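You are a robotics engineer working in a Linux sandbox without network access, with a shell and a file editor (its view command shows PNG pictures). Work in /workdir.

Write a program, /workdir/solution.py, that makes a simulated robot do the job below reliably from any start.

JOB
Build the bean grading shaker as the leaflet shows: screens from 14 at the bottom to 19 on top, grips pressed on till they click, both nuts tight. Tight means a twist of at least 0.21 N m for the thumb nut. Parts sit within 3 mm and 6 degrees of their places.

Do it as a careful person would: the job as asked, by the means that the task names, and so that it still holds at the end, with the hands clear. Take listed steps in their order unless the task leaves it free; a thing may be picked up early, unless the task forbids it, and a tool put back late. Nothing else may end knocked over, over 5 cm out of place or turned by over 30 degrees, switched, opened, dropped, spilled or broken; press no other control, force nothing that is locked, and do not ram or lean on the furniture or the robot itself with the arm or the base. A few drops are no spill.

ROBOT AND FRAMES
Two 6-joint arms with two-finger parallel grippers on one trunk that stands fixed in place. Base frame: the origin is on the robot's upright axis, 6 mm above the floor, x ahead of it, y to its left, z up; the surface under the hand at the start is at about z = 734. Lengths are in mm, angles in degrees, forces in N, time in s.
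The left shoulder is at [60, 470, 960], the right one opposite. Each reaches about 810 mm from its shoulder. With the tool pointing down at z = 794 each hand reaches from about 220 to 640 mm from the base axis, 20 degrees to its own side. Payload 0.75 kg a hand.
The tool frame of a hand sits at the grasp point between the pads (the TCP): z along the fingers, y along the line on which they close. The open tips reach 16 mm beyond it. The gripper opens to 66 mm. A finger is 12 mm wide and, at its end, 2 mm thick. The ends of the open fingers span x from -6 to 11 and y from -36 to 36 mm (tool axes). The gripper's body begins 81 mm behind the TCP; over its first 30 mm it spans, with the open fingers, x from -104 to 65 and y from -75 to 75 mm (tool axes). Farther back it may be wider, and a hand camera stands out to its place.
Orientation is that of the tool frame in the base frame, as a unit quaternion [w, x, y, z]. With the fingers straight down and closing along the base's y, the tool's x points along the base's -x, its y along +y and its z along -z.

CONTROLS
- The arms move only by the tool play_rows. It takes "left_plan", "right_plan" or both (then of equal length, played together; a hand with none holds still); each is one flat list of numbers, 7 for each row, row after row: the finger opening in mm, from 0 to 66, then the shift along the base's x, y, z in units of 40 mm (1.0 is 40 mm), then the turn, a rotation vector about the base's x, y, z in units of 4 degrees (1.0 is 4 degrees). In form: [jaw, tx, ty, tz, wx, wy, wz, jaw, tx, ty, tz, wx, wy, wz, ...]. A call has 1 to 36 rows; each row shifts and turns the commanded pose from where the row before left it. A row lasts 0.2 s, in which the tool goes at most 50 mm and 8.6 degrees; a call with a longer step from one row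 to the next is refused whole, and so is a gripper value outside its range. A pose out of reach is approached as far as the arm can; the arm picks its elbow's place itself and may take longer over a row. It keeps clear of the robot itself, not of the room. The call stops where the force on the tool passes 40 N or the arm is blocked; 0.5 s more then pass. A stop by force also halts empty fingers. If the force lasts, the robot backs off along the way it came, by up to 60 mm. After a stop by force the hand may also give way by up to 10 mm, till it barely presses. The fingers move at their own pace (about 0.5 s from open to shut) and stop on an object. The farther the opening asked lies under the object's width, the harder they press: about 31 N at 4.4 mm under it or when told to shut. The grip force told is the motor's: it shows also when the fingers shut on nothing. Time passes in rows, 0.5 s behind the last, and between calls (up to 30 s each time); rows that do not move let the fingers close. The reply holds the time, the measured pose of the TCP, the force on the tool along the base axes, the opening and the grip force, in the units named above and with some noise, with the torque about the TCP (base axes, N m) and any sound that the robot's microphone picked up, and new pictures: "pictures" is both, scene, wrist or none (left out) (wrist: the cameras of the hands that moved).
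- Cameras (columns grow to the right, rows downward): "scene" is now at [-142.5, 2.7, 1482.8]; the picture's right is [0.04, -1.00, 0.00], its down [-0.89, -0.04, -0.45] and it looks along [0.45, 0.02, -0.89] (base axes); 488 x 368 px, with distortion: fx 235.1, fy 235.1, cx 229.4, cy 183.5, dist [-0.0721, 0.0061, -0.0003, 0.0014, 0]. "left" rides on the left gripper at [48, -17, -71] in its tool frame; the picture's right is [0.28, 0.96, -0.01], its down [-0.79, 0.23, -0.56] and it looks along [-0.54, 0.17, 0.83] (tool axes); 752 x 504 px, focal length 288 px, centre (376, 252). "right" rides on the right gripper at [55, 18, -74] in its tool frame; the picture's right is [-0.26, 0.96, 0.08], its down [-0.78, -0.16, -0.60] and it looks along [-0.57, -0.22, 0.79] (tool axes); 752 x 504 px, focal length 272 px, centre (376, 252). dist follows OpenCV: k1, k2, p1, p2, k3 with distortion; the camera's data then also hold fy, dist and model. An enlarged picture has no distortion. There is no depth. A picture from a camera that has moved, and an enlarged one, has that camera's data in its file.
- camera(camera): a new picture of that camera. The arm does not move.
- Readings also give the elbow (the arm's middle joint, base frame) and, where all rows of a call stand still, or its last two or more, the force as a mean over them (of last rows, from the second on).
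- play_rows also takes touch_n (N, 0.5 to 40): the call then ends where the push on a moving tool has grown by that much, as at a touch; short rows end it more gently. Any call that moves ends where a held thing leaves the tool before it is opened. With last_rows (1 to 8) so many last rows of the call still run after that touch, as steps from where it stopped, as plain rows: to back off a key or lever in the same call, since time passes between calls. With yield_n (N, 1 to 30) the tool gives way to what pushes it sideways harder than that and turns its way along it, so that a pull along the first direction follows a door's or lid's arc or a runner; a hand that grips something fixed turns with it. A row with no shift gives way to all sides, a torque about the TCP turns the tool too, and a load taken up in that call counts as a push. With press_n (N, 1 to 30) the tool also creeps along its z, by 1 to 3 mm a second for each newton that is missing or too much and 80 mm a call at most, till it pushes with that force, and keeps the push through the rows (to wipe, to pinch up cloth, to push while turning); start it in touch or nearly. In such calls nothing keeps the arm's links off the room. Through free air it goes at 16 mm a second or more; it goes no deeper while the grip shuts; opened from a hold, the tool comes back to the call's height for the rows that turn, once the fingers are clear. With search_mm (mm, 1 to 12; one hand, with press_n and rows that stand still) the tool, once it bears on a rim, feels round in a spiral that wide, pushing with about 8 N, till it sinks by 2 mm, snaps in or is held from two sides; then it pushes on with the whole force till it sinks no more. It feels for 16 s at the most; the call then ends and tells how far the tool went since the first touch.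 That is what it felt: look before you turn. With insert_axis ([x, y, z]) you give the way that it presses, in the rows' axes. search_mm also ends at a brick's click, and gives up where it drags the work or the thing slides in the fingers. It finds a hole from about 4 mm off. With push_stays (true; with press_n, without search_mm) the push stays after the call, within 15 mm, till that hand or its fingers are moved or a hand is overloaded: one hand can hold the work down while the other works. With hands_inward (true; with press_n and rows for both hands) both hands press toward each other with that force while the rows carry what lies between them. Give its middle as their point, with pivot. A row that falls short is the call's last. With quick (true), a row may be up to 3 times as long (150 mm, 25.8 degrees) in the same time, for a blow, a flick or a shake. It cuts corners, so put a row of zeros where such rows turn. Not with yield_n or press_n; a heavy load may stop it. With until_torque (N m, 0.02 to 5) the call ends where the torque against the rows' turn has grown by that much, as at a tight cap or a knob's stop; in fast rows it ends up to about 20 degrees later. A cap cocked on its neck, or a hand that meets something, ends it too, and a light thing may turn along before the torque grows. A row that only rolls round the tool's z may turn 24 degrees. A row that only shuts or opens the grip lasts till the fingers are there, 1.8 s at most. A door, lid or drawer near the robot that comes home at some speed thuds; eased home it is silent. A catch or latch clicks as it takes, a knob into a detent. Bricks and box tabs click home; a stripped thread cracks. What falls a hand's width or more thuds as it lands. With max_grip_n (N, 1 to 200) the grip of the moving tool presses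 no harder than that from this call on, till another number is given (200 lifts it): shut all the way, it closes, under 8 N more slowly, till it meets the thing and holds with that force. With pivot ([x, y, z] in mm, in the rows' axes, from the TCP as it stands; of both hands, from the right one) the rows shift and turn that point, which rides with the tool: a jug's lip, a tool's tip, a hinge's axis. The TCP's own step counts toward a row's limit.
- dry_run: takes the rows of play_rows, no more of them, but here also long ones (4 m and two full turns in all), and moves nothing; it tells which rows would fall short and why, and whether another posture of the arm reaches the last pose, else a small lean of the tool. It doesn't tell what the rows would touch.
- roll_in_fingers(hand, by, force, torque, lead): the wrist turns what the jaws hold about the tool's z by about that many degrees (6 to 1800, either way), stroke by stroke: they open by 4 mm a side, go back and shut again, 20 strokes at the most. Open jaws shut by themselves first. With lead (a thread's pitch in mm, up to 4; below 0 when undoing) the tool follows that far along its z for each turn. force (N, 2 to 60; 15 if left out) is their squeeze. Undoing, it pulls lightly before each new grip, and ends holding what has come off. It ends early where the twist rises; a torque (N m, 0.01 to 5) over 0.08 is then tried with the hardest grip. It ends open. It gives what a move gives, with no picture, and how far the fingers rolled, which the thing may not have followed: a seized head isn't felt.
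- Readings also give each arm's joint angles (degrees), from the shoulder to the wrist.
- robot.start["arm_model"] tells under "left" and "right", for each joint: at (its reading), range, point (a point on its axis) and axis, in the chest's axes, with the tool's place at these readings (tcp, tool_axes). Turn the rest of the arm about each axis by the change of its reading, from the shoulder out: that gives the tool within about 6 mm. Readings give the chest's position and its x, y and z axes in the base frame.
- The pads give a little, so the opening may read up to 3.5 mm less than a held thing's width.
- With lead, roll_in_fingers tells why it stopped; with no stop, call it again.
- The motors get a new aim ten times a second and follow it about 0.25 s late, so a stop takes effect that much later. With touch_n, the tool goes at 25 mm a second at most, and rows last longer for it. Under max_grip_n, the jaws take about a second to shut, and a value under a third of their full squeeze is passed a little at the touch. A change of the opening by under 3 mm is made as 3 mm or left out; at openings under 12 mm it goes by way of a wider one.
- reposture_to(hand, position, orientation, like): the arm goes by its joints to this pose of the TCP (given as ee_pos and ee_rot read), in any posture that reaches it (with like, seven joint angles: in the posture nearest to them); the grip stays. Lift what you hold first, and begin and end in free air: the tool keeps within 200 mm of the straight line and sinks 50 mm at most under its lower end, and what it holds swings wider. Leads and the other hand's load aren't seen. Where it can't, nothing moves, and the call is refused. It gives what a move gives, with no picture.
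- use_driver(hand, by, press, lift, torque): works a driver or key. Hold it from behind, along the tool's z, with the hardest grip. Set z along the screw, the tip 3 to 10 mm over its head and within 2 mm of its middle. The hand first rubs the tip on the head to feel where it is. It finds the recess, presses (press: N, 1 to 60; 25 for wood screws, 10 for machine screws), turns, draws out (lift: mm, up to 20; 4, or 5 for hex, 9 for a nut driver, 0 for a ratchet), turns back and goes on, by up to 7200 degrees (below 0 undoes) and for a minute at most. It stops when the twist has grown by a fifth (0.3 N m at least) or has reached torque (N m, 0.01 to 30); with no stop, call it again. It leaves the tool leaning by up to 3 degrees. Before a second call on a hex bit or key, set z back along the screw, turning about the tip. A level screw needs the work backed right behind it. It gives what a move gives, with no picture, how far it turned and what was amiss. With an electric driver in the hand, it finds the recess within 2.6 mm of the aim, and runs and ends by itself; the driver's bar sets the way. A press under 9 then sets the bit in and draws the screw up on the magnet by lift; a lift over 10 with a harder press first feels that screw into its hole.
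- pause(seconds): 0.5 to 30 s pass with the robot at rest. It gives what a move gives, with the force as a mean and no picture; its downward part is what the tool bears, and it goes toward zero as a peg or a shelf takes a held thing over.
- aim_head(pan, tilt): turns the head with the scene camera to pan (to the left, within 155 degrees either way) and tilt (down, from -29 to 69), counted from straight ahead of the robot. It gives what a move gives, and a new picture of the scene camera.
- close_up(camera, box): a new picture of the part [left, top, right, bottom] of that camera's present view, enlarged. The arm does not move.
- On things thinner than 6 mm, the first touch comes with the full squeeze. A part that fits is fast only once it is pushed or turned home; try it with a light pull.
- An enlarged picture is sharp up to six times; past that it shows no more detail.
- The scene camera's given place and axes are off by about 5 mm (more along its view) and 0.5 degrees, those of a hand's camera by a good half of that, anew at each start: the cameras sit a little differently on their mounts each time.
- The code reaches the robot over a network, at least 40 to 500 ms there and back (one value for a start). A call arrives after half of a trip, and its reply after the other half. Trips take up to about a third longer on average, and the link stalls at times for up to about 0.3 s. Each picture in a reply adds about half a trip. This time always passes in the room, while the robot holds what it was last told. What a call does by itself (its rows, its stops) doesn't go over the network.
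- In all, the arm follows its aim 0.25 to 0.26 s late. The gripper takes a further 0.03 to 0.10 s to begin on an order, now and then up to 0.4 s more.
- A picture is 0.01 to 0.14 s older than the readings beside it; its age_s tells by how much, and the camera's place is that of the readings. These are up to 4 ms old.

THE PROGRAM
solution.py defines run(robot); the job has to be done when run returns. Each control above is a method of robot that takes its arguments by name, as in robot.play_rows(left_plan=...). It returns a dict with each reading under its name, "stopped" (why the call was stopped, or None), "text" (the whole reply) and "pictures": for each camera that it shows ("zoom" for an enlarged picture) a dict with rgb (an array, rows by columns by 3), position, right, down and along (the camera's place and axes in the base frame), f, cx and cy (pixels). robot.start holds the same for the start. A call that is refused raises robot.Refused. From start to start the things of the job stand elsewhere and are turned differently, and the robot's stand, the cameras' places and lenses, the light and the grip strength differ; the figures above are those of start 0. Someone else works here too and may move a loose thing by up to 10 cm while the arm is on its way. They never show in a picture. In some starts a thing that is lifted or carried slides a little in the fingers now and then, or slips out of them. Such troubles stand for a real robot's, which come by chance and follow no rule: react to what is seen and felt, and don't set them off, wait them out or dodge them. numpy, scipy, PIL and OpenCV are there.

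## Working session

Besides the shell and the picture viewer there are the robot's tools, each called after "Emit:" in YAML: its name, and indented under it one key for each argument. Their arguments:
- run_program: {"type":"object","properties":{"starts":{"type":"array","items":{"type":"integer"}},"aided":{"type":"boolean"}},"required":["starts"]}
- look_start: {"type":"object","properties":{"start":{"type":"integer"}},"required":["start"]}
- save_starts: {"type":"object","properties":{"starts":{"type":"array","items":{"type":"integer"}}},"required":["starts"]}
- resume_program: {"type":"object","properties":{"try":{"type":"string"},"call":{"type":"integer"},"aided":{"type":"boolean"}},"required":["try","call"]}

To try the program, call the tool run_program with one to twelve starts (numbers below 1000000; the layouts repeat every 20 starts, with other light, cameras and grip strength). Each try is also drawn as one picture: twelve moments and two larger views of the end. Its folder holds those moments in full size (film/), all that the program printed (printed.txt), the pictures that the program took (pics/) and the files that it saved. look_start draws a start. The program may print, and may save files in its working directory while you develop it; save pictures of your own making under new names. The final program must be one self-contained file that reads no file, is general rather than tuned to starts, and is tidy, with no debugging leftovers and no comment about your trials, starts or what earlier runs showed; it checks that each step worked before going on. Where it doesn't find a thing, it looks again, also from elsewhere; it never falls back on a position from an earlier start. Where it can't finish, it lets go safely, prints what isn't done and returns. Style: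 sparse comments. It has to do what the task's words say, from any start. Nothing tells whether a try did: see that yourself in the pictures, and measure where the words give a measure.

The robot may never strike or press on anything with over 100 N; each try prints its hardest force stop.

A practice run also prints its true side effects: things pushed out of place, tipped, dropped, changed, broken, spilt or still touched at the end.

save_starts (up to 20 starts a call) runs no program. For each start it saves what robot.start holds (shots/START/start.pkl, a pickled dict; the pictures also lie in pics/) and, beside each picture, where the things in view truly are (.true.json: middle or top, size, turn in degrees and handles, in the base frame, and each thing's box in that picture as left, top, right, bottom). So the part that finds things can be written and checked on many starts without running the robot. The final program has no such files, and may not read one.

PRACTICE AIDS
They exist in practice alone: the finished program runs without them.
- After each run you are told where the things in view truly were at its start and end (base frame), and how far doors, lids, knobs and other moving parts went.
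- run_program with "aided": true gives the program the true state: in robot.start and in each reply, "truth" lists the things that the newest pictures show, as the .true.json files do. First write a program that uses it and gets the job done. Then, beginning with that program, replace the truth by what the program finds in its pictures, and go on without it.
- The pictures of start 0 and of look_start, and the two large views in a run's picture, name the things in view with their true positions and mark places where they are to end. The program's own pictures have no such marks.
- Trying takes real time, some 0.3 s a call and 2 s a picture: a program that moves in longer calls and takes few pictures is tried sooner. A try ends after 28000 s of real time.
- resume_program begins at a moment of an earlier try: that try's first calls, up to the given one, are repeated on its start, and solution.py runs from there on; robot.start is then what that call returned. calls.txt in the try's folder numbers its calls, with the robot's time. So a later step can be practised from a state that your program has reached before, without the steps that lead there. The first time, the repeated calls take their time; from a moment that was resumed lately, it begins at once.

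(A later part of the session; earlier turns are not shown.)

```bash
cd /workdir && wc -l src/*.py && cat src/h_job.py
```

```text
  120 src/a_kin.py
  338 src/b_vision.py
  137 src/c_parts.py
  229 src/d_arm.py
  162 src/e_find.py
  194 src/f_cell.py
  348 src/g_plan.py
  464 src/h_job.py
 1992 total


# ---------------------------------------------------------------- the job

LOOKOUTS = [((340, 230, 1085), 50, 25, -45), ((400, 330, 890), 40, 5, 70), ((520, 300, 900), 70, 30, 40),
            ((300, 250, 880), 60, -5, -30), ((380, 260, 860), 45, 42, 0), ((420, 250, 1060), 40, 35, 130)]
FASTENED = ('grip', 'nut')
TIGHT, TOLERANCE = .21, 3


class Job(Planner):
    def park(self, but=None):
        for arm in self.arms:
            if self.head is None:
                home = arm.solve(arm.home)
                arm.follow([arm.q - rad([0, 13, 0, 0, 0, 0]), home - rad([0, 4, 0, 0, 0, 0]), home])
            elif arm is not but and not arm.parked:
                self.travel(arm, arm.home)

    def reach(self, arm, T, jaw):
        self.park(arm)
        arm.jaw = jaw
        self.travel(arm, T)

    def survey(self):
        """Finds the parts, and learns the errors of both arms from their cameras."""
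        self.park()
        for pan, tilt in ((0, 50), (-7, 53), (3, 48)):
            self.aim_head(pan, tilt)
            self.parts, self.base, view = [], None, self.overview()
            self.gauge(view)
            self.recognise(view, KIT + KIT)
            if len(self.parts) == len(KIT):
                break
        if self.base is None:
            raise Trouble('the base was not found')
        self.clutter, self.uneven = clutter(view, self.parts)
        for arm in self.arms:
            self.register(arm, self.hand_view(arm).freeze(), 9, 3)
            for (x, y, z), yaw, lean, roll in LOOKOUTS:
                R = rz(rad(-yaw * arm.sign)) @ ry(-rad(lean)) @ rz(rad(-roll * arm.sign)) @ DOWN
                T = pose([x, self.base.p[1] + y * arm.sign, z], R)
                if cheapest(arm, [[T]], 66, self.obstacles(arm))[0] < 3:
                    with suppress(Trouble):
                        self.travel(arm, T)
                        self.register(arm, self.hand_view(arm).freeze(), *((5, 1.5) if arm.sightings else (9, 3)))
            self.park()
        self.adjust(view)
        self.recognise(view, KIT, True)
        self.clutter, self.uneven = clutter(view, self.parts, [seen for arm in self.arms for _, seen, _ in arm.sightings])
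        for arm in self.arms:
            arm.sightings = [(q, Frame(seen.T), covariance) for q, seen, covariance in arm.sightings]
        self.first, self.seats = (view, [p.middle for p in self.parts]), seats_on(self.base)

    def loose(self, seat):
        """The part for a seat; where the head does not see one, the hands look behind and beside the shaker."""
        away = unit((self.base.p - self.head.p) * [1, 1, 0])
        spots = self.base.p + np.array([130 * away, 250 * away, -110 * away, 250 * Y, -250 * Y])
        for spot, arm in product(spots, self.arms):
            found = [p for p in self.parts if p.name == seat.name and all(s.part is not p for s in self.seats)]
            if found:
                found.sort(key=lambda p: (not seat.near(p), p.p[1] * np.sign(seat.local[0, 3])))
                return next(p for p in found if p is found[-1] or seat.near(p) or self.access(p, 15) < 15)
            turned = [rz(rad(yaw)) @ ry(rad(lean)) @ DOWN for yaw in range(0, 360, 20) for lean in (-35, -20, 20, 35)]
            options = [[pose(spot - R @ [-20, 0, 200], R)] for R in turned]
            i = cheapest(arm, options, 66, self.obstacles(arm), None, 3)[1]
            if i is not None:
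                self.reach(arm, options[i][0], 66)
                self.recognise(self.hand_view(arm), KIT, True)
        raise Trouble(f'the {seat.name} was not found')

    def grasp(self, arm, part, G):
        way, lean = self.way_out(part), 4 * (part.kind == 'bar')
        room = clearance(arm, arm.solve(part.T @ G), part.width + PLAY, self.obstacles(arm, part))[1]
        jaw = part.width + PLAY + np.clip(room - PLAY / 2, 0, 10)
        self.reach(arm, shifted(part.T @ G, way[0]), jaw)
        for shift in (way[-1], 30 * Z):
            arm.settle(shifted(part.T @ G, shift), 3)
            if (self.measure(arm, part, [4, 4, lean], [lean, lean, 8]) < .8
                    and self.measure(arm, part, 5, 6, (2 * part.radius + 110,), False) < .65):
                raise Trouble(f'the {part.name} is not where it was')
        T = part.T @ G
        T = shifted(T, max(0, TABLE + 2 - apply(T, TIPS)[:, 2].min()) * Z)
        arm.settle(shifted(T, 28 * Z), 2 if room > 10 else 1)
        if not arm.lower(T, 16, 5, 6):
            raise Trouble(f'the way to the {part.name} is blocked')
        arm.settle(T, 1.2, 3)
        arm.grip(0, part.squeeze)
        if not arm.has(part):
            arm.grip(jaw)
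            raise Trouble(f'the {part.name} is not between the fingers')

    def level(self, arm):
        """Raises the low end of a bar that hangs askew on the rods, where it would jam."""
        part = arm.held
        for seat in self.seats:
            if part.kind == 'bar' and seat.near(part):
                R = rot(np.cross(part.T[:3, 2], Z)) @ part.T[:3, :3]
                T = pose(seat.p + seat.offset(part) + (seat.height(part) + 2) * Z, R)
                arm.follow(arm.line(T @ inv(part.local), False), 5, False)

    def lift(self, arm):
        self.level(arm)
        arm.leave(self.way_out(arm.held)[::-1])

    def pick(self, arm, part, G):
        self.grasp(arm, part, G)
        part.attach(arm.tool)
        arm.held, part.hold, part.turned = part, G, 0.0
        self.lift(arm)
        self.check_hold(arm)

    def check_hold(self, arm, spans=(), learn=True):
        """Finds how the part lies in the fingers now."""
        part, local = arm.held, arm.held.local
        if self.measure(arm, part, 3, [4, 9, 4], spans, learn) < .65:
            part.local = local
            if self.measure(arm, part, 6, 10, (2 * part.radius + 110,), False) < .5:
                part.local = local
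                raise Trouble(f'the {part.name} has shifted in the hand')

    def let_go(self, arm, way):
        part, arm.held = arm.held, None
        part.attach(None)
        arm.grip(part.width + 14)
        arm.leave(way[::-1])

    def lay_down(self, arm, T):
        part, local = arm.held, arm.held.local
        part.T = T
        holds = [H for _, H in (self.picking(arm, part, G) for G in (inv(local), part.hold)) if H is not None]
        part.local = local
        if not holds:
            raise Trouble(f'the {part.name} cannot be laid down there')
        goal = T @ holds[0]
        self.travel(arm, shifted(goal, HOVER * Z))
        with suppress(Trouble):
            self.check_hold(arm)
        lowest = apply(goal, np.vstack([apply(part.local, part.points), TIPS]))[:, 2].min()
        goal = shifted(goal, (TABLE - lowest) * Z)
        arm.settle(shifted(goal, 14 * Z), 2)
        arm.lower(goal, 6, -1.5)
        self.let_go(arm, [HOVER * Z])
        part.T = T

    def watch(self, arm, seat):
        """Brings the free hand's camera beside a seat, as the head alone cannot tell depth from height."""
        axis, options = seat.T[:3, 0] * np.sign(seat.T[1, 0]) * arm.sign, []
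        for distance in (280, 330):
            out = rz(rad(16) * arm.sign) @ axis
            R = rz(np.arctan2(-out[1], -out[0])) @ ry(-rad(70)) @ DOWN
            options.append([pose(seat.p + 20 * Z + distance * out - R @ arm.mount[:3, 3], R)])
        i = cheapest(arm, options, 66, self.obstacles(arm))[1]
        if i is not None:
            arm.jaw = 66
            self.travel(arm, options[i][0])
            self.orient(arm, list(product([self.hand_view(arm)], self.shaker())))

    def insert(self, arm, part, seat):
        yaw = self.placing(arm, part, inv(part.local), seat)[1]
        if yaw is None:
            raise Trouble(f'the {part.name} cannot be brought to its place as it is held')

        def goal(shift, turn=0):
            return shifted(seat.over(0, yaw - turn), shift) @ inv(part.local)

        way, below = seat.approach(part), self.seats[self.seats.index(seat) - 1]
        mouth = .7 * below.offset(below.part) if part.kind in ('screen', 'lid') else 0 * X
        spans = (2 * part.radius + 110,) + (70,) * (part.kind in ('nut', 'buffer'))
        self.travel(arm, goal(way[0]))
        self.check_hold(arm, spans[:1])
        arm.follow(arm.line(goal(way[-1])), 15)
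        bar, started = part.kind == 'bar', 0
        if bar:
            self.watch(arm.other, seat)
        for attempt in range(12 if bar else 9):
            if not started:
                # The cameras are least sure along the head's line of sight, so later tries zigzag that way.
                aim = mouth + attempt * ((.15 if bar else .35) * (-1) ** attempt * X + self.rng.normal() * .08 * Y)
                turn = self.rng.normal() * rad(.1) * attempt
                arm.settle(goal(aim + (seat.depth + 7) * Z, turn), 1.5)
                self.check_hold(arm, spans)
                arm.settle(goal(aim + (seat.depth + 3) * Z, turn), .7)
            else:
                aim, turn = mouth + .2 * (aim - mouth), turn / 2
            end = seat.depth - 8 if part.kind == 'nut' else seat.depth - 6 if bar and not started else -3
            arm.lower(goal(aim, turn), min(seat.depth, seat.height(part)) - 5, end, 7 if started else 4)
            self.check_hold(arm, spans, False)
            if seat.bears(part) and seat.height(part) < (12 if part.kind in FASTENED else 3):
                break
            started = (started + 1) % (4 if bar else 2) * seat.bears(part)
            self.level(arm)
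            if not started:
                arm.leave([max(0, seat.p[2] + seat.depth + 7 - part.p[2]) * Z])
                if part.local[:3, 2] @ part.hold[2, :3] < np.cos(rad(20)):
                    raise Trouble(f'the {part.name} has turned in the fingers')
        else:
            raise Trouble(f'the {part.name} does not go on')
        if part.radius > 20 and norm(seat.offset(part)) > 1.2:
            arm.follow(arm.line(shifted(arm.tool.T, -seat.offset(part) - Z)), 5, False)
        if part.kind == 'nut':
            arm.follow(arm.path([goal(seat.height(part) * Z, turn) for turn in rad(range(10, 51, 10))]), 25, False, 3)
        self.let_go(arm, [d + 12 * Z for d in way] if part.radius > 20 else [38 * Z])

    def press(self, grip, seat):
        """Presses on a grip with the shut fingers, harder and harder, till it clicks."""
        _, arm, G = self.touching(grip, seat, pokes(grip))
        if arm is None:
            raise Trouble('the grip cannot be reached')
        self.reach(arm, seat.over(25) @ G, 0)
        arm.settle(seat.over(12) @ G, 2)
        if self.measure(arm, grip, [1, 1, 3], [2, 2, 0], (140,)) < .5:
            raise Trouble('the grip is not on its pin')
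        T = seat.over(max(0, seat.height(grip) - 1)) @ G
        arm.settle(shifted(T, 6 * Z), 1.5)
        sunk = 0
        for push in (0, 5, 10, 15, 20, 24, 28, 32):
            arm.follow(arm.line(shifted(T, -sunk * Z)), 5, False, push)
            sunk = max(0, T[2, 3] - arm.tool.p[2])
            if self.clicked() or sunk > 9:
                break
        arm.leave([35 * Z])

    def clicked(self):
        return any(sound in arm.heard for arm in self.arms for sound in ('snap', 'click'))

    def screw(self, nut, seat):
        """Runs a nut down stroke by stroke, and turns on till the hardest grip slips over its knurl."""
        arm, G, yaws = self.sweep(nut, seat)
        angles, jaw, testing, slips = deg(yaws[0] - np.array(yaws[1:])), nut.width + 13, False, 0
        if len(yaws) < 5:
            raise Trouble('the thumb nut cannot be turned where it is')

        def at(yaw, up=0.0):
            return seat.over(np.clip(nut.p[2] - seat.p[2], -2, seat.depth) + up, yaw)

        self.reach(arm, at(yaws[0], 30) @ G, jaw)
        self.measure(arm, nut, [.5, .5, 2], [1, 1, 0], (130,))
        while slips < 4:
            if nut.turned > 3800:
                raise Trouble('the thumb nut does not get tight')
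            first = yaws[0] - testing * rad(self.rng.uniform(0, 15))
            arm.settle(at(first) @ G, 1.5)
            nut.T = at(0)
            if self.measure(arm, nut, [.3, .3, 1], [.5, .5, 0], learn=False) < .5:
                raise Trouble('the thumb nut is not on its rod')
            arm.settle(at(first) @ G, 1, 2)
            for squeeze in (7, 200):  # A soft first touch keeps the stack from being jolted.
                arm.grip(0, squeeze)
            if not arm.has(nut):
                raise Trouble('the thumb nut is not between the fingers')
            # A long slip would roll the nut out of the fingers, so near the end the strokes go in pieces.
            near = nut.turned > 1500 or seat.height(nut) < 2
            pieces = [[8], [16], [24], [32]] if testing else np.array_split(angles, len(yaws) // 2 if near else 1)
            changes, twist = arm.stroke(seat.T, pieces, jaw, not testing)
            nut.turned += pieces[len(changes) - 1][-1]
            seat.caught = nut.turned > 700
            slipped = max(changes) > .05 and min(changes) < -.05
            slips = slips + 1 + (twist >= TIGHT) if slipped else max(0, slips - .5)
            testing = slipped or (near and not testing and (len(changes) < len(pieces) or abs(changes[-1]) > .05))
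        seat.caught = seat.done = True
        arm.leave([35 * Z])

    def nudge(self, lid, seat):
        arm, T, side = self.nudging(lid, seat)
        if arm is None:
            raise Trouble('the lid cannot be reached')
        away = 29 * side + 30 * Z
        self.reach(arm, shifted(T, away), 0)
        self.measure(arm, lid, [1, 1, 0], 0, (220,))
        arm.settle(T, 1.5)
        asked = 0
        for _ in range(12):
            self.measure(arm, lid, [1.5, 1.5, 0], 0, (220,), False)
            gone = (T[:3, 3] - arm.tool.p) @ side
            if seat.offset(lid) @ side < .9 or gone > 20 or asked > gone + 4:
                break
            room = clearance(arm, arm.q, 0, apply(lid.T, lid.shapes[0].cloud(1.5)))[1]
            asked = max(asked + 1, gone + room)
            arm.follow(arm.line(shifted(T, -asked * side)), 5, False)
        arm.leave([12 * side, away])

    def straighten(self):
        """Pushes the stack back where it has crept aside."""
        *drums, top = [seat for seat in self.seats if seat.done and seat.part.radius > 20]
        for attempt in range(5):
            for seat in drums:
                seat.part.T = seat.T
            self.locate([self.enlarge(seat.p + 20 * Z, 220) for seat in (drums[1], top)], top.part, [2.5, 2.5, 0], 0)
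            if attempt == 4 or norm(top.offset(top.part)) < 1.8:
                break
            with suppress(Trouble):
                self.nudge(top.part, top)
                self.park()
            self.get_clear()

    def misplaced(self):
        for seat in self.seats:
            if seat.name == 'buffer':
                self.locate([self.enlarge(seat.p, 130)], seat.part, [2, 2, 0], 0)
        return [seat.name for seat in self.seats if norm(seat.offset(seat.part)) > TOLERANCE]

    def lay_aside(self, part, arm, G, T):
        self.pick(arm, part, G)
        self.lay_down(arm, T)
        self.measure(arm, part, [6, 6, 0], [0, 0, 12])

    def tow(self, arm, seat, G, shift):
        self.grasp(arm, seat.part, G)
        seat.part.T, start, goal = seat.T, arm.tool.p, shifted(arm.tool.T, shift)
        with suppress(Trouble):
            arm.follow(arm.line(goal, False), 4, False)
            lag = start + shift - arm.tool.p
            arm.follow(arm.line(shifted(goal, lag.clip(-30, 30) * [1, 1, 0]), False), 4, False)
            arm.follow([arm.q], 4, False)
        self.base.T = shifted(self.base.T, (arm.tool.p - start) * [1, 1, 0])
        arm.grip(seat.part.width + 14)
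        arm.leave([HOVER * Z])
        self.follow_base(self.enlarge(self.base.middle, 400))

    def topple(self, bar):
        """Tips a bar over that has fallen on its narrow side, with a rising push at its top."""
        def way(side, G):
            foot = pose(bar.middle - bar.radius * Z, rz(np.arctan2(bar.T[1, 0], bar.T[0, 0])))
            return [foot @ shifted(G, [0, side * y, z]) for y, z in ((9, HOVER), (9, 13), (36, 22), (36, HOVER))]

        leans = (0, 20, -20, 40)
        ways = list(product((1, -1), [pose(R=rz(yaw)) @ hold('bar', lean) for yaw in turns(bar) for lean in leans]))
        costs = [(*cheapest(arm, [way(*w) for w in ways], 40, self.obstacles(arm, bar)), arm) for arm in self.arms]
        _, i, arm = min(costs, key=lambda item: item[0])
        if i is not None:
            self.reach(arm, way(*ways[i])[0], 40)
            self.measure(arm, bar, 4, [4, 4, 8])
            _, start, end, _ = way(*ways[i])
            arm.settle(start, 1.5)
            arm.follow(arm.line(end), 5, False)
            arm.leave([35 * Z])

    def make_room(self, part, seat):
        """Moves what hems a part in: a loose neighbour is laid aside, the shaker is drawn along by a grip."""
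        for other in self.hindrances(part):
            if other is self.base:
                way = self.towing(part, seat)
                if way:
                    return self.tow(*way)
            else:
                way = self.relay(other, next(s for s in self.seats if s.name == other.name), 25, part)
                if way:
                    return self.lay_aside(other, *way)

    def bring(self, part, seat, attempt):
        if part.kind == 'bar' and abs(part.T[2, 2]) < .7:
            self.topple(part)
            raise Trouble('the clamp bar stood on its narrow side')
        cost, arm, G = self.plan(part, seat, attempt)
        way = self.relay(part, seat, min(cost, 30) - 2.5) if cost > 5 + attempt / 2 else None
        if way:
            self.lay_aside(part, *way)
            cost, arm, G = self.plan(part, seat)
        if arm is None:
            self.make_room(part, seat)
            raise Trouble(f'the {part.name} cannot be reached')
        self.pick(arm, part, G)
        self.insert(arm, part, seat)

    def withdraw(self):
        """Lays down what is still held and brings both hands clear."""
        for arm in self.arms:
            part = arm.held
            if part and arm.has(part) and not any(seat.bears(part) for seat in self.seats):
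                self.lift(arm)
                self.park(arm)
                for T in sorted(self.free_places(part, 80), key=lambda T: gap(T, part.T)[0]):
                    if arm.held and arm.has(part):
                        with suppress(Trouble):
                            self.lay_down(arm, T)
            elif part:
                part.attach(None)
                arm.held = None
            if not arm.held and not arm.parked:
                arm.grip(max(arm.jaw, arm.width + 14 * (arm.jaw == 0 and arm.width > .7)))
                arm.leave([35 * Z])
        self.park()

    def sits(self, part, seat):
        """Whether the head sees the part home in its seat."""
        if not seat.near(part):
            return False
        mm = 2.5 if part.radius > 20 else .6
        part.T = seat.over(np.clip(part.p[2] - seat.p[2], 0, seat.depth))
        view = self.enlarge(part.middle, 2 * part.points[:, 0].max() + 110)
        self.locate([view], part, [mm, mm, 2 + seat.depth / 5], [2.5, 2.5, 0])
        highest = seat.depth if part.kind in FASTENED else 3.5 if part.radius > 20 else 2.4
        if not self.shows(view, part) or seat.height(part) > highest:
            return False
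        if part.kind in LOOSE_FITS:
            part.T = seat.T
            self.locate([view], part, [mm, mm, 0], 0)
        return norm(seat.offset(part)) < (4.5 if part.radius > 20 else 2.6)

    def judge(self, part, seat):
        part.attach(self.base)
        if part.kind == 'grip' and self.clicked():
            seat.caught = seat.done = True
        seat.part = part if seat.caught or self.sits(part, seat) else None
        if not seat.part:
            part.attach(None)
        elif part.kind not in FASTENED:
            seat.done = True
        if seat.done and part.kind not in LOOSE_FITS:
            part.T = seat.T

    def mount(self, seat):
        fault = 'it does not sit right'
        for arm in self.arms:
            arm.heard = ''
        for attempt in range(8):
            part = seat.part
            try:
                if not part:
                    part = self.loose(seat)
                    self.bring(part, seat, attempt)
                    part.attach(self.base)
                if part.kind == 'grip' and not self.clicked():
                    self.press(part, seat)
                if part.kind == 'nut':
                    self.screw(part, seat)
                self.park()
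            except (Trouble, self.robot.Refused, ValueError) as trouble:
                fault = trouble
                self.get_clear()
            view = self.overview()
            self.follow_base(view)
            if part:
                self.judge(part, seat)
            self.review(view)
            if seat.done:
                return
        raise Trouble(f'the {seat.name} could not be mounted: {fault}')

    def get_clear(self):
        for _ in range(3):
            with suppress(Trouble):
                self.withdraw()
                if not any(arm.held for arm in self.arms):
                    return
        raise Trouble('the hands could not be brought clear')


def run(robot):
    job = Job(robot)
    try:
        job.survey()
        for seat in job.seats:
            job.mount(seat)
            if seat.part.kind in ('bar', 'buffer', 'nut'):
                job.straighten()
        off = ', '.join(job.misplaced())
        print(f'All parts are on, but these sit over {TOLERANCE} mm off: {off}.' if off else 'The shaker is built.')
    except Exception as trouble:
        with suppress(Exception):
            job.get_clear()
        missing = ', '.join(seat.name for seat in job.seats if not seat.done) if job.seats else 'all parts'
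        print(f'Stopped: {trouble}. Not mounted: {missing or "nothing"}.')
```

```bash
cd /workdir && cat src/d_arm.py src/f_cell.py
```

```text
# ---------------------------------------------------------------- one arm

# Spread of the joint offsets, the sag, the camera's mount and the shoulder's place against the work.
ERROR_SPREAD = np.r_[rad([.8, 1, 1, 2.2, 2.5, 2.5]), rad([.01, .3, .5, 2, 2, 2]), 3, 3, 3, rad([.3, .3, .3]),
                     8, 8, 10, rad([.3, .3, .6])]
STIFFNESS = 1000 * np.array([43, 265, 227, 35, 37, 10.])
WORK = pose([450, 0, 800])


def camera_pose(picture):
    U, _, V = np.linalg.svd(np.array([picture['right'], picture['down'], picture['along']]).T)
    return pose(picture['position'], U @ V)


def read_pose(reply, side):
    return pose(reply[side + '_ee_pos'], Rotation.from_quat(np.roll(reply[side + '_ee_rot'], -1)).as_matrix())


def twist(x):
    return pose(x[:3], rot(x[3:6]))


def own_weight(side, q):
    elbow, wrist, T, axes = chain(side, q)
    S = SHOULDER[side]
    levers = np.array([.3 * S + .7 * elbow, (elbow + wrist) / 2, apply(T, [-8, 0, -115])])[:, None] \
        - [S, S, elbow, wrist, wrist, wrist]
    masses = np.array([[.8] * 2 + [0] * 4, [.75] * 3 + [0] * 3, [.9] * 6])
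    return 9.81e-3 * np.sum(masses * (levers[..., 0] * axes[:, 1] - levers[..., 1] * axes[:, 0]), 0)


def friction_band(side, q):
    """How far the command has to lead each joint to move it backward (first row) or forward."""
    load = own_weight(side, q)
    middle = -load * [0, .185, .1, 1.2, .3, 0]
    half = [.13, .32, .4, .1, .13, .2] + np.abs(load) * [0, .088, 0, 0, 0, 0]
    return rad([middle - half, middle + half])


def forearm_pose(tool, q):
    return pose(apply(tool, -HAND * Z), rz(q[0]) @ ry(q[1] + q[2] + np.pi))


class Trouble(Exception):
    pass


class Arm:
    def __init__(self, robot, side):
        self.robot, self.side, self.sign = robot, side, 1 if side == 'left' else -1
        self.mount = inv(read_pose(robot.start, side)) @ camera_pose(robot.start['pictures'][side])
        self.tool = Frame(np.eye(4), None, hand_body(self.mount))
        self.fingers = [Frame(np.eye(4), self.tool, [finger(sign)]) for sign in (-1, 1)]
        self.camera = Frame(self.mount, self.tool)
        self.error, self.sightings, self.trim = np.zeros(24), [], np.eye(4)
        self.forearm = Frame(np.eye(4), None, [prism(42, (0, 115)), prism(28, (115, FORE))])
        self.links = [self.tool, self.forearm, *self.fingers]
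        self.jaw, self.held, self.bias, self.heard = 66.0, None, np.zeros(6), ''
        self.corners = np.vstack([s.corners for link in (self.tool, *self.fingers) for s in link.shapes])
        self.home = pose([330, 470 * self.sign, 1080], rz(rad(-65 * self.sign)) @ DOWN)
        self.aim = self.other = None
        self.read(robot.start)

    @property
    def parked(self):
        return gap(self.home, self.tool.T)[0] < 45

    def sync(self):
        """Makes the commanded pose the measured one."""
        self.aim = read_pose(self.reply, self.side)
        position, orientation, like = (self.reply[self.side + key] for key in ('_ee_pos', '_ee_rot', '_joint angles'))
        with suppress(self.robot.Refused):
            self.read(self.robot.reposture_to(hand=self.side, position=position, orientation=orientation, like=like))

    def read(self, reply):
        self.reply = reply
        self.heard += str(reply.get('heard') or '')
        self.q = inverse(self.side, read_pose(reply, self.side), None)
        self.width = reply[self.side + '_gripper_width']
        self.force, self.moment = (np.array(reply[self.side + key]) for key in ('_ft_force', '_moment'))
        self.tool.T = self.place(self.q)
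        self.forearm.T = forearm_pose(self.tool.T, self.q)
        for frame, sign in zip(self.fingers, (-1, 1)):
            frame.local = pose(sign * Y * self.width / 2)

    def modelled(self, q):
        e = self.error
        return WORK @ twist(e[18:]) @ inv(WORK) @ forward(self.side, q + e[:6] + e[6:12] * own_weight(self.side, q))

    def place(self, q):
        """Where the tool truly is at these joint readings."""
        return self.trim @ self.modelled(q)

    def solve(self, T, margin=4):
        """The joint readings at which the tool truly is at T, or None."""
        e = self.error
        q = inverse(self.side, WORK @ inv(self.trim @ WORK @ twist(e[18:])) @ T, margin - 5)
        if q is None:
            return None
        q = q - e[:6]
        q = q - e[6:12] * own_weight(self.side, q - e[6:12] * own_weight(self.side, q))
        return q if allowed(q, margin) else None

    def calibrate(self):
        """Fits the error model to the camera poses seen so far; returns the misfit."""
        for _ in range(5):
            H, b = np.diag(ERROR_SPREAD ** -2), -self.error / ERROR_SPREAD ** 2
            misfit = -b @ self.error
            for age, (q, seen, covariance) in enumerate(reversed(self.sightings)):
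                T = self.modelled(q)
                C = T @ self.mount @ twist(self.error[12:])
                miss = inv(C) @ seen.T
                miss = np.r_[miss[:3, 3], rotvec(miss)]
                J = carry(C, T) @ jacobian(self.side, q + self.error[:6])
                J = np.hstack([J, J * own_weight(self.side, q), np.eye(6), carry(C, WORK)])
                weight = np.linalg.inv(covariance + np.diag([.7] * 3 + [rad(.17)] * 3) ** 2 * (1 + age / 20))
                size = miss @ weight @ miss
                weight /= 1 + size / 20 if self.error.any() else 1
                H, b, misfit = H + J.T @ weight @ J, b + J.T @ weight @ miss, misfit + 20 * np.log1p(size / 20)
            self.error = self.error + np.linalg.solve(H, b)
        self.camera.local, self.trim = self.mount @ twist(self.error[12:]), np.eye(4)
        self.tool.T = self.place(self.q)
        return misfit

    def rows(self, poses):
        rows = []
        for T in poses:
            mm, degrees = gap(T, self.aim)
            n = int(max(mm / 48, degrees / 8.3)) + 1
            shift = np.round((T[:3, 3] - self.aim[:3, 3]) / n, 1)
            turn = np.round(deg(rotvec(T[:3, :3] @ self.aim[:3, :3].T)) / n, 2)
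            rows += [[self.jaw, *shift / 40, *turn / 4]] * n
            self.aim = pose(self.aim[:3, 3] + n * shift, rot(n * rad(turn)) @ self.aim[:3, :3])
        return rows

    def play(self, rows, **options):
        for i in range(0, len(rows), 36):
            plan = {self.side + '_plan': [float(v) for row in rows[i:i + 36] for v in row]}
            self.read(self.robot.play_rows(**plan, **options))
            fault = self.reply['stopped'] or ('out of reach' in self.reply['text'] and f'the {self.side} arm fell short')
            if fault:
                self.aim = self.other.aim = None  # A stop resets the commanded poses of both arms.
                raise Trouble(fault)

    def follow(self, path, pace=25, free=True, push=0):
        """Moves through joint waypoints, leading each joint by its friction band and by a downward push in N."""
        if not path:
            return
        if self.aim is None:
            self.sync()
        steps = [self.q]
        for goal in path:
            move = jacobian(self.side, (steps[-1] + goal) / 2) @ (goal - steps[-1])
            length = max(norm(move[:3]), 4.5 * deg(norm(move[3:])))
            steps += list(np.linspace(steps[-1], goal, int(length / pace) + 2)[1:])
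        for _ in range(int(np.log2(1 + min(length, pace) / 6))):
            steps.insert(-1, (steps[-2] + steps[-1]) / 2)
        poses = []
        for a, b in zip(steps, steps[1:]):
            way = np.sign(b - a) * (np.abs(b - a) > rad([.02, .02, .03, .08, .08, .15]))
            band = friction_band(self.side, b)
            lead = np.select([way < 0, way > 0], band, band.mean(0)) - push * jacobian(self.side, b)[2] / STIFFNESS
            poses.append(forward(self.side, b + self.bias + lead))
        self.play(self.rows(poses + poses[-1:]))
        if free:
            self.bias = (self.bias + .35 * (steps[-1] - self.q).clip(-rad(.6), rad(.6))).clip(-rad(3), rad(3))

    def path(self, poses):
        """Joint waypoints through these poses, as far as the arm gets without swinging a joint round."""
        path = [self.q]
        for T in poses:
            q = self.solve(T, -3)
            if q is None or np.abs(q - path[-1]).max() > 1.5:
                break
            path.append(q)
        return path[1:]

    def line(self, T, whole=True):
        mm, degrees = gap(self.tool.T, T)
        n = int(max(mm, 3 * degrees) / 15) + 1
        path = self.path([blend(self.tool.T, T, (k + 1) / n) for k in range(n)])
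        if whole and len(path) < n:
            raise Trouble('a pose is out of reach')
        return path

    def settle(self, T, within=1.0, tries=4):
        """Goes straight to T and corrects till the readings agree."""
        for _ in range(tries):
            if norm((T[:3, 3] - self.tool.p) * [1, 1, .4]) < within and gap(T, self.tool.T)[1] < .4 + .5 * within:
                break
            self.follow(self.line(T), 15)

    def lower(self, T, start, end, slack=4):
        """Goes down from `start` to `end` mm over T in short steps; returns whether the tool kept up."""
        for height in [*np.arange(start, end + 1, -9), end]:
            self.follow(self.line(shifted(T, height * Z)), 5, False)
            if self.tool.p[2] - T[2, 3] > height + slack:
                return False
        return True

    def leave(self, shifts):
        """Goes through these shifts from where the tool is, as far as the arm reaches."""
        T = self.tool.T
        for shift in shifts:
            self.follow(self.line(shifted(T, shift), False), 15)

    def grip(self, opening, squeeze=200):
        self.jaw = float(np.clip(opening, 0, 66))
        self.play([[self.jaw, 0, 0, 0, 0, 0, 0]] * (2 if squeeze > 30 else 10), max_grip_n=squeeze)

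    def stroke(self, axis, pieces, opening, wary):
        """Turns what it grips piece by piece, lets go and turns back; returns the jaw's changes and the top twist."""
        hold, back, changes, twists = inv(axis) @ self.tool.T, [self.q], [], []
        for angles in pieces:
            path, width = self.path([axis @ pose(R=rz(-rad(a))) @ hold for a in angles]), self.width
            self.follow(path, 25, False, 4)
            back += path
            changes.append(self.width - width)
            twists.append(self.moment @ self.tool.T[:3, 2] / self.tool.T[2, 2])
            if wary and (abs(changes[-1]) > .05 or twists[-1] > .26):
                break
        self.grip(opening)
        self.follow(back[::-1], 36)
        return changes, max(twists)

    def has(self, part):
        return self.jaw == 0 and max(.7, part.width - 4.5) < self.width < part.width + 3


# ---------------------------------------------------------------- looking

class Cell:
    """The robot, and the table as far as it has been seen."""

    def __init__(self, robot):
        self.robot = robot
        self.arms = [Arm(robot, side) for side in SHOULDER]
        self.arms[1].other, self.arms[0].other = self.arms
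        self.links = [link for arm in self.arms for link in arm.links]
        self.parts, self.scale, self.clutter = [], 1.0, np.zeros((0, 3))
        self.head = self.whole = self.base = self.first = self.uneven = None
        self.seats, self.rng = [], np.random.default_rng(0)

    def aim_head(self, pan, tilt):
        self.whole = self.robot.aim_head(pan=pan, tilt=tilt)['pictures']['scene']
        self.head = Frame(camera_pose(self.whole))

    def enlarge(self, point, span, arm=None):
        """An enlarged picture, `span` mm high at the point, from the head or from a hand."""
        camera, whole = (arm.camera, self.robot.start['pictures'][arm.side]) if arm else (self.head, self.whole)
        C = apply(inv(camera.T), point)
        x = C[:2] / max(C[2], 1)
        k1, k2 = whole.get('dist', (0, 0))[:2]
        size = np.array(whole['rgb'].shape[1::-1])
        half = size / 2 * np.clip(span * whole['f'] / max(C[2], 1) / size[1], 1 / 6, .9)
        c = x * (1 + k1 * (x @ x) + k2 * (x @ x) ** 2) * whole['f'] + [whole['cx'], whole['cy']]
        c = c.clip(half, size - half)
        reply = self.robot.close_up(camera=arm.side if arm else 'scene', box=[int(v) for v in (*c - half, *c + half)])
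        return View(reply['pictures']['zoom'], camera, self.links)

    def hand_view(self, arm):
        return View(self.robot.camera(camera=arm.side)['pictures'][arm.side], arm.camera, self.links)

    def overview(self):
        return stitch([self.enlarge(apply(self.head.T, [x, y, 1000]), 400) for y in (-130, 190) for x in (-470, 10, 490)])

    def rescale(self, k, views=()):
        foot = np.r_[self.head.p[:2], TABLE]
        for frame in [self.head, *self.parts, *views]:
            frame.T = shifted(frame.T, (k - 1) * (frame.p - foot))
        self.scale *= k
        for part in self.parts:
            part.resize(self.scale)

    def gauge(self, view):
        """Takes a first size of the kit from the coloured screens."""
        def score(scale):
            return sum(find(view, Part(*row, scale, np.eye(4)), []) for row in KIT[1:5])

        self.scale = max(np.arange(.94, 1.07, .02), key=score)
        self.recognise(view, KIT[:7])
        height = self.head.p[2] - TABLE
        frees = [Free(self.head, [0, 0, 10], 0, pose(self.head.p))] + [p.sliding(10, 0) for p in self.parts]
        fit([(view, p) for p in self.parts], frees, self.parts, (4, 3, 2.5))
        self.rescale(height / (self.head.p[2] - TABLE))

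    def recognise(self, view, rows=KIT, fallen=False):
        """Adds the parts of the kit that the picture shows."""
        for row in rows:
            if sum(p.name == row[1] for p in self.parts) < KIT.count(row):
                part = Part(*row, self.scale, np.eye(4))
                if find(view, part, self.parts, fallen, self.foreign) > part.sure:
                    self.parts.append(part)
                    self.base = part if part.kind == 'base' else self.base

    def foreign(self, part):
        """Whether this is a look-alike that has lain there from the start."""
        if self.first is None:
            return False
        view, places = self.first
        return (cdist([part.middle], places).min() > 15 and support([(view, part)], [], 1.8)[0] > .6
                and likeness(view, table_grey(view), part, []) > .3)

    def register(self, arm, view, mm, degrees):
        """Finds where a hand camera truly was for a frozen view and learns the arm's errors from it."""
        pairs = [(view, p) for p in self.parts]
        first, best = view.T, (0.0,)
        for seed in range(3):
            view.T = first
            search(pairs, Free(view, mm, degrees, arm.tool.T @ pose([0, 0, -150])), self.parts, 5000, seed=seed)
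            covariance = fit(pairs, [Free(view, 5, 1)], self.parts)
            best = max(best, (support(pairs, self.parts)[0], view.T, covariance), key=lambda item: item[0])
            if best[0] > .7:
                break
        if best[0] < .55:
            return False
        view.T = best[1]
        arm.sightings.append((arm.q, view, best[2]))
        arm.calibrate()
        return True

    def adjust(self, overview):
        """Fits the parts and all views together, then takes the kit's size from the arms' travel."""
        views = [view for arm in self.arms for _, view, _ in arm.sightings]
        frees = [Free(self.head, [0, 0, 10], [.7, .7, 0], WORK)] + [Free(v, 5, 1) for v in views]
        fit(list(product([overview] + views, self.parts)), frees + [p.sliding(5, 5) for p in self.parts],
            self.parts, (4, 2.5, 2), 5)
        misfits = []
        for k in (.99, 1, 1.01):
            self.rescale(k, views)
            misfits.append(sum(arm.calibrate() for arm in self.arms))
            self.rescale(1 / k, views)
        a, b, _ = np.polyfit([-.01, 0, .01], misfits, 2)
        self.rescale(1 + np.clip(-b / (2 * max(a, 1)), -.04, .04), views)
        return [arm.calibrate() for arm in self.arms]

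    def locate(self, views, part, mm, degrees, frees=()):
        """Fits a part, the base and further frames to the views; returns how well the part shows, and the covariance."""
        own = [(view, part) for view in views]
        free = Free(part, mm, degrees, pose(part.middle, part.parent and part.parent.T[:3, :3]))
        play = [Free(p, [.5, .5, 0], 0) for p in self.shaker() if p is not part and p.kind in LOOSE_FITS]
        frees, best = [*frees, free, self.base.sliding(1.5, .7), *play], (-1,)
        first = [f.x for f in frees]
        for seed in range(3):
            for f, x in zip(frees, first):
                f.set(x)
            if seed:
                search(own, free, self.parts, seed=seed)
            covariance = fit(list(product(views, self.parts)), frees, self.parts, (5 if seed else 11, 4, 2.5))
            share, count = support(own, self.parts, 1.8)
            best = max(best, (share * (count > 20), [f.x for f in frees], covariance), key=lambda item: item[0])
            if best[0] > .8:
                break
        for f, x in zip(frees, best[1]):
            f.set(x)
        return best[0], best[2]

    def orient(self, arm, pairs):
        """Corrects the tool's pose by what its camera sees; returns the freedom that is left to it."""
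        tool = Free(arm.tool, 2, .5, arm.camera.T)
        if support(pairs, self.parts, 3)[0] < .65:
            tool = Free(arm.tool, 4, 1.5, arm.camera.T)
            search(pairs, tool, self.parts)
        fit(pairs, [tool], self.parts, (6, 3), 6)
        return tool

    def measure(self, arm, part, mm, degrees, spans=(), learn=True):
        """Finds the tool, the base and a part in fresh pictures; returns how well they confirm the part."""
        hand = self.hand_view(arm)
        views = [hand] + [self.enlarge(part.middle, span, camera) for span, camera in zip(spans, (None, arm))]
        fixed = [(hand, p) for p in self.parts if p is not part]
        frees = [self.orient(arm, fixed)]
        if spans and not arm.other.parked:
            views.append(self.enlarge(part.middle, spans[0] + 40, arm.other))
            frees.append(self.orient(arm.other, [(views[-1], p) for p in self.shaker()]))
        share, covariance = self.locate(views, part, mm, degrees, frees)
        seen = arm.tool.T
        if learn and support(fixed, self.parts)[0] > .6:
            arm.sightings.append((arm.q, Frame(arm.camera.T), covariance[:6, :6]))
            camera, load = arm.camera.T, part.T
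            arm.calibrate()
            seen = arm.tool.T = camera @ inv(arm.camera.local)
            part.T = load
        arm.trim = seen @ inv(arm.modelled(arm.q))
        steady, count = support(list(product(views, self.shaker())), self.parts, 2.5)
        if spans and count > 60 and steady < .5:
            raise Trouble('the base is not where it was')
        return share

    def shaker(self):
        return [p for p in self.parts if p.rides_on(self.base)]

    def shows(self, view, part):
        """Whether the picture confirms the part or, where it is mostly hidden, cannot deny it."""
        share, count = support([(view, part)], self.parts, 1.8)
        hidden = count <= .5 * support([(view, part)], [])[1]
        return hidden or (share > .6 and likeness(view, table_grey(view), part, self.parts) > .3)

    def follow_base(self, view):
        pairs, first = [(view, p) for p in self.shaker()], self.base.T
        fit(pairs, [self.base.sliding(2, 1)], self.parts)
        best = (support(pairs, self.parts, 1.8)[0], self.base.T)
        for seed in range(6):
            if best[0] < .8 - .03 * seed:
                self.base.T = first
                search(pairs, self.base.sliding(10 + 12 * seed, 4 + 4 * seed), self.parts, 8000, seed=seed)
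                fit(pairs, [self.base.sliding(5, 3)], self.parts)
                best = max(best, (support(pairs, self.parts, 1.8)[0], self.base.T), key=lambda item: item[0])
        self.base.T = best[1]

    def review(self, view):
        """Finds the loose parts again that have moved or fallen."""
        lost = [p for p in self.parts if not p.rides_on(self.base) and not self.shows(view, p)]
        self.parts = [p for p in self.parts if p not in lost]
        self.recognise(view, KIT, True)
        for part in lost:
            if part.kind in LOOSE_FITS and all(p.name != part.name for p in self.parts):
                part.T = pose([*part.p[:2], TABLE + 10], part.T[:3, :3])
                self.parts.append(part)
                if self.locate([view], part, [25, 25, 6], [12, 12, 20])[0] < .7 or not self.shows(view, part):
                    self.parts.remove(part)
```

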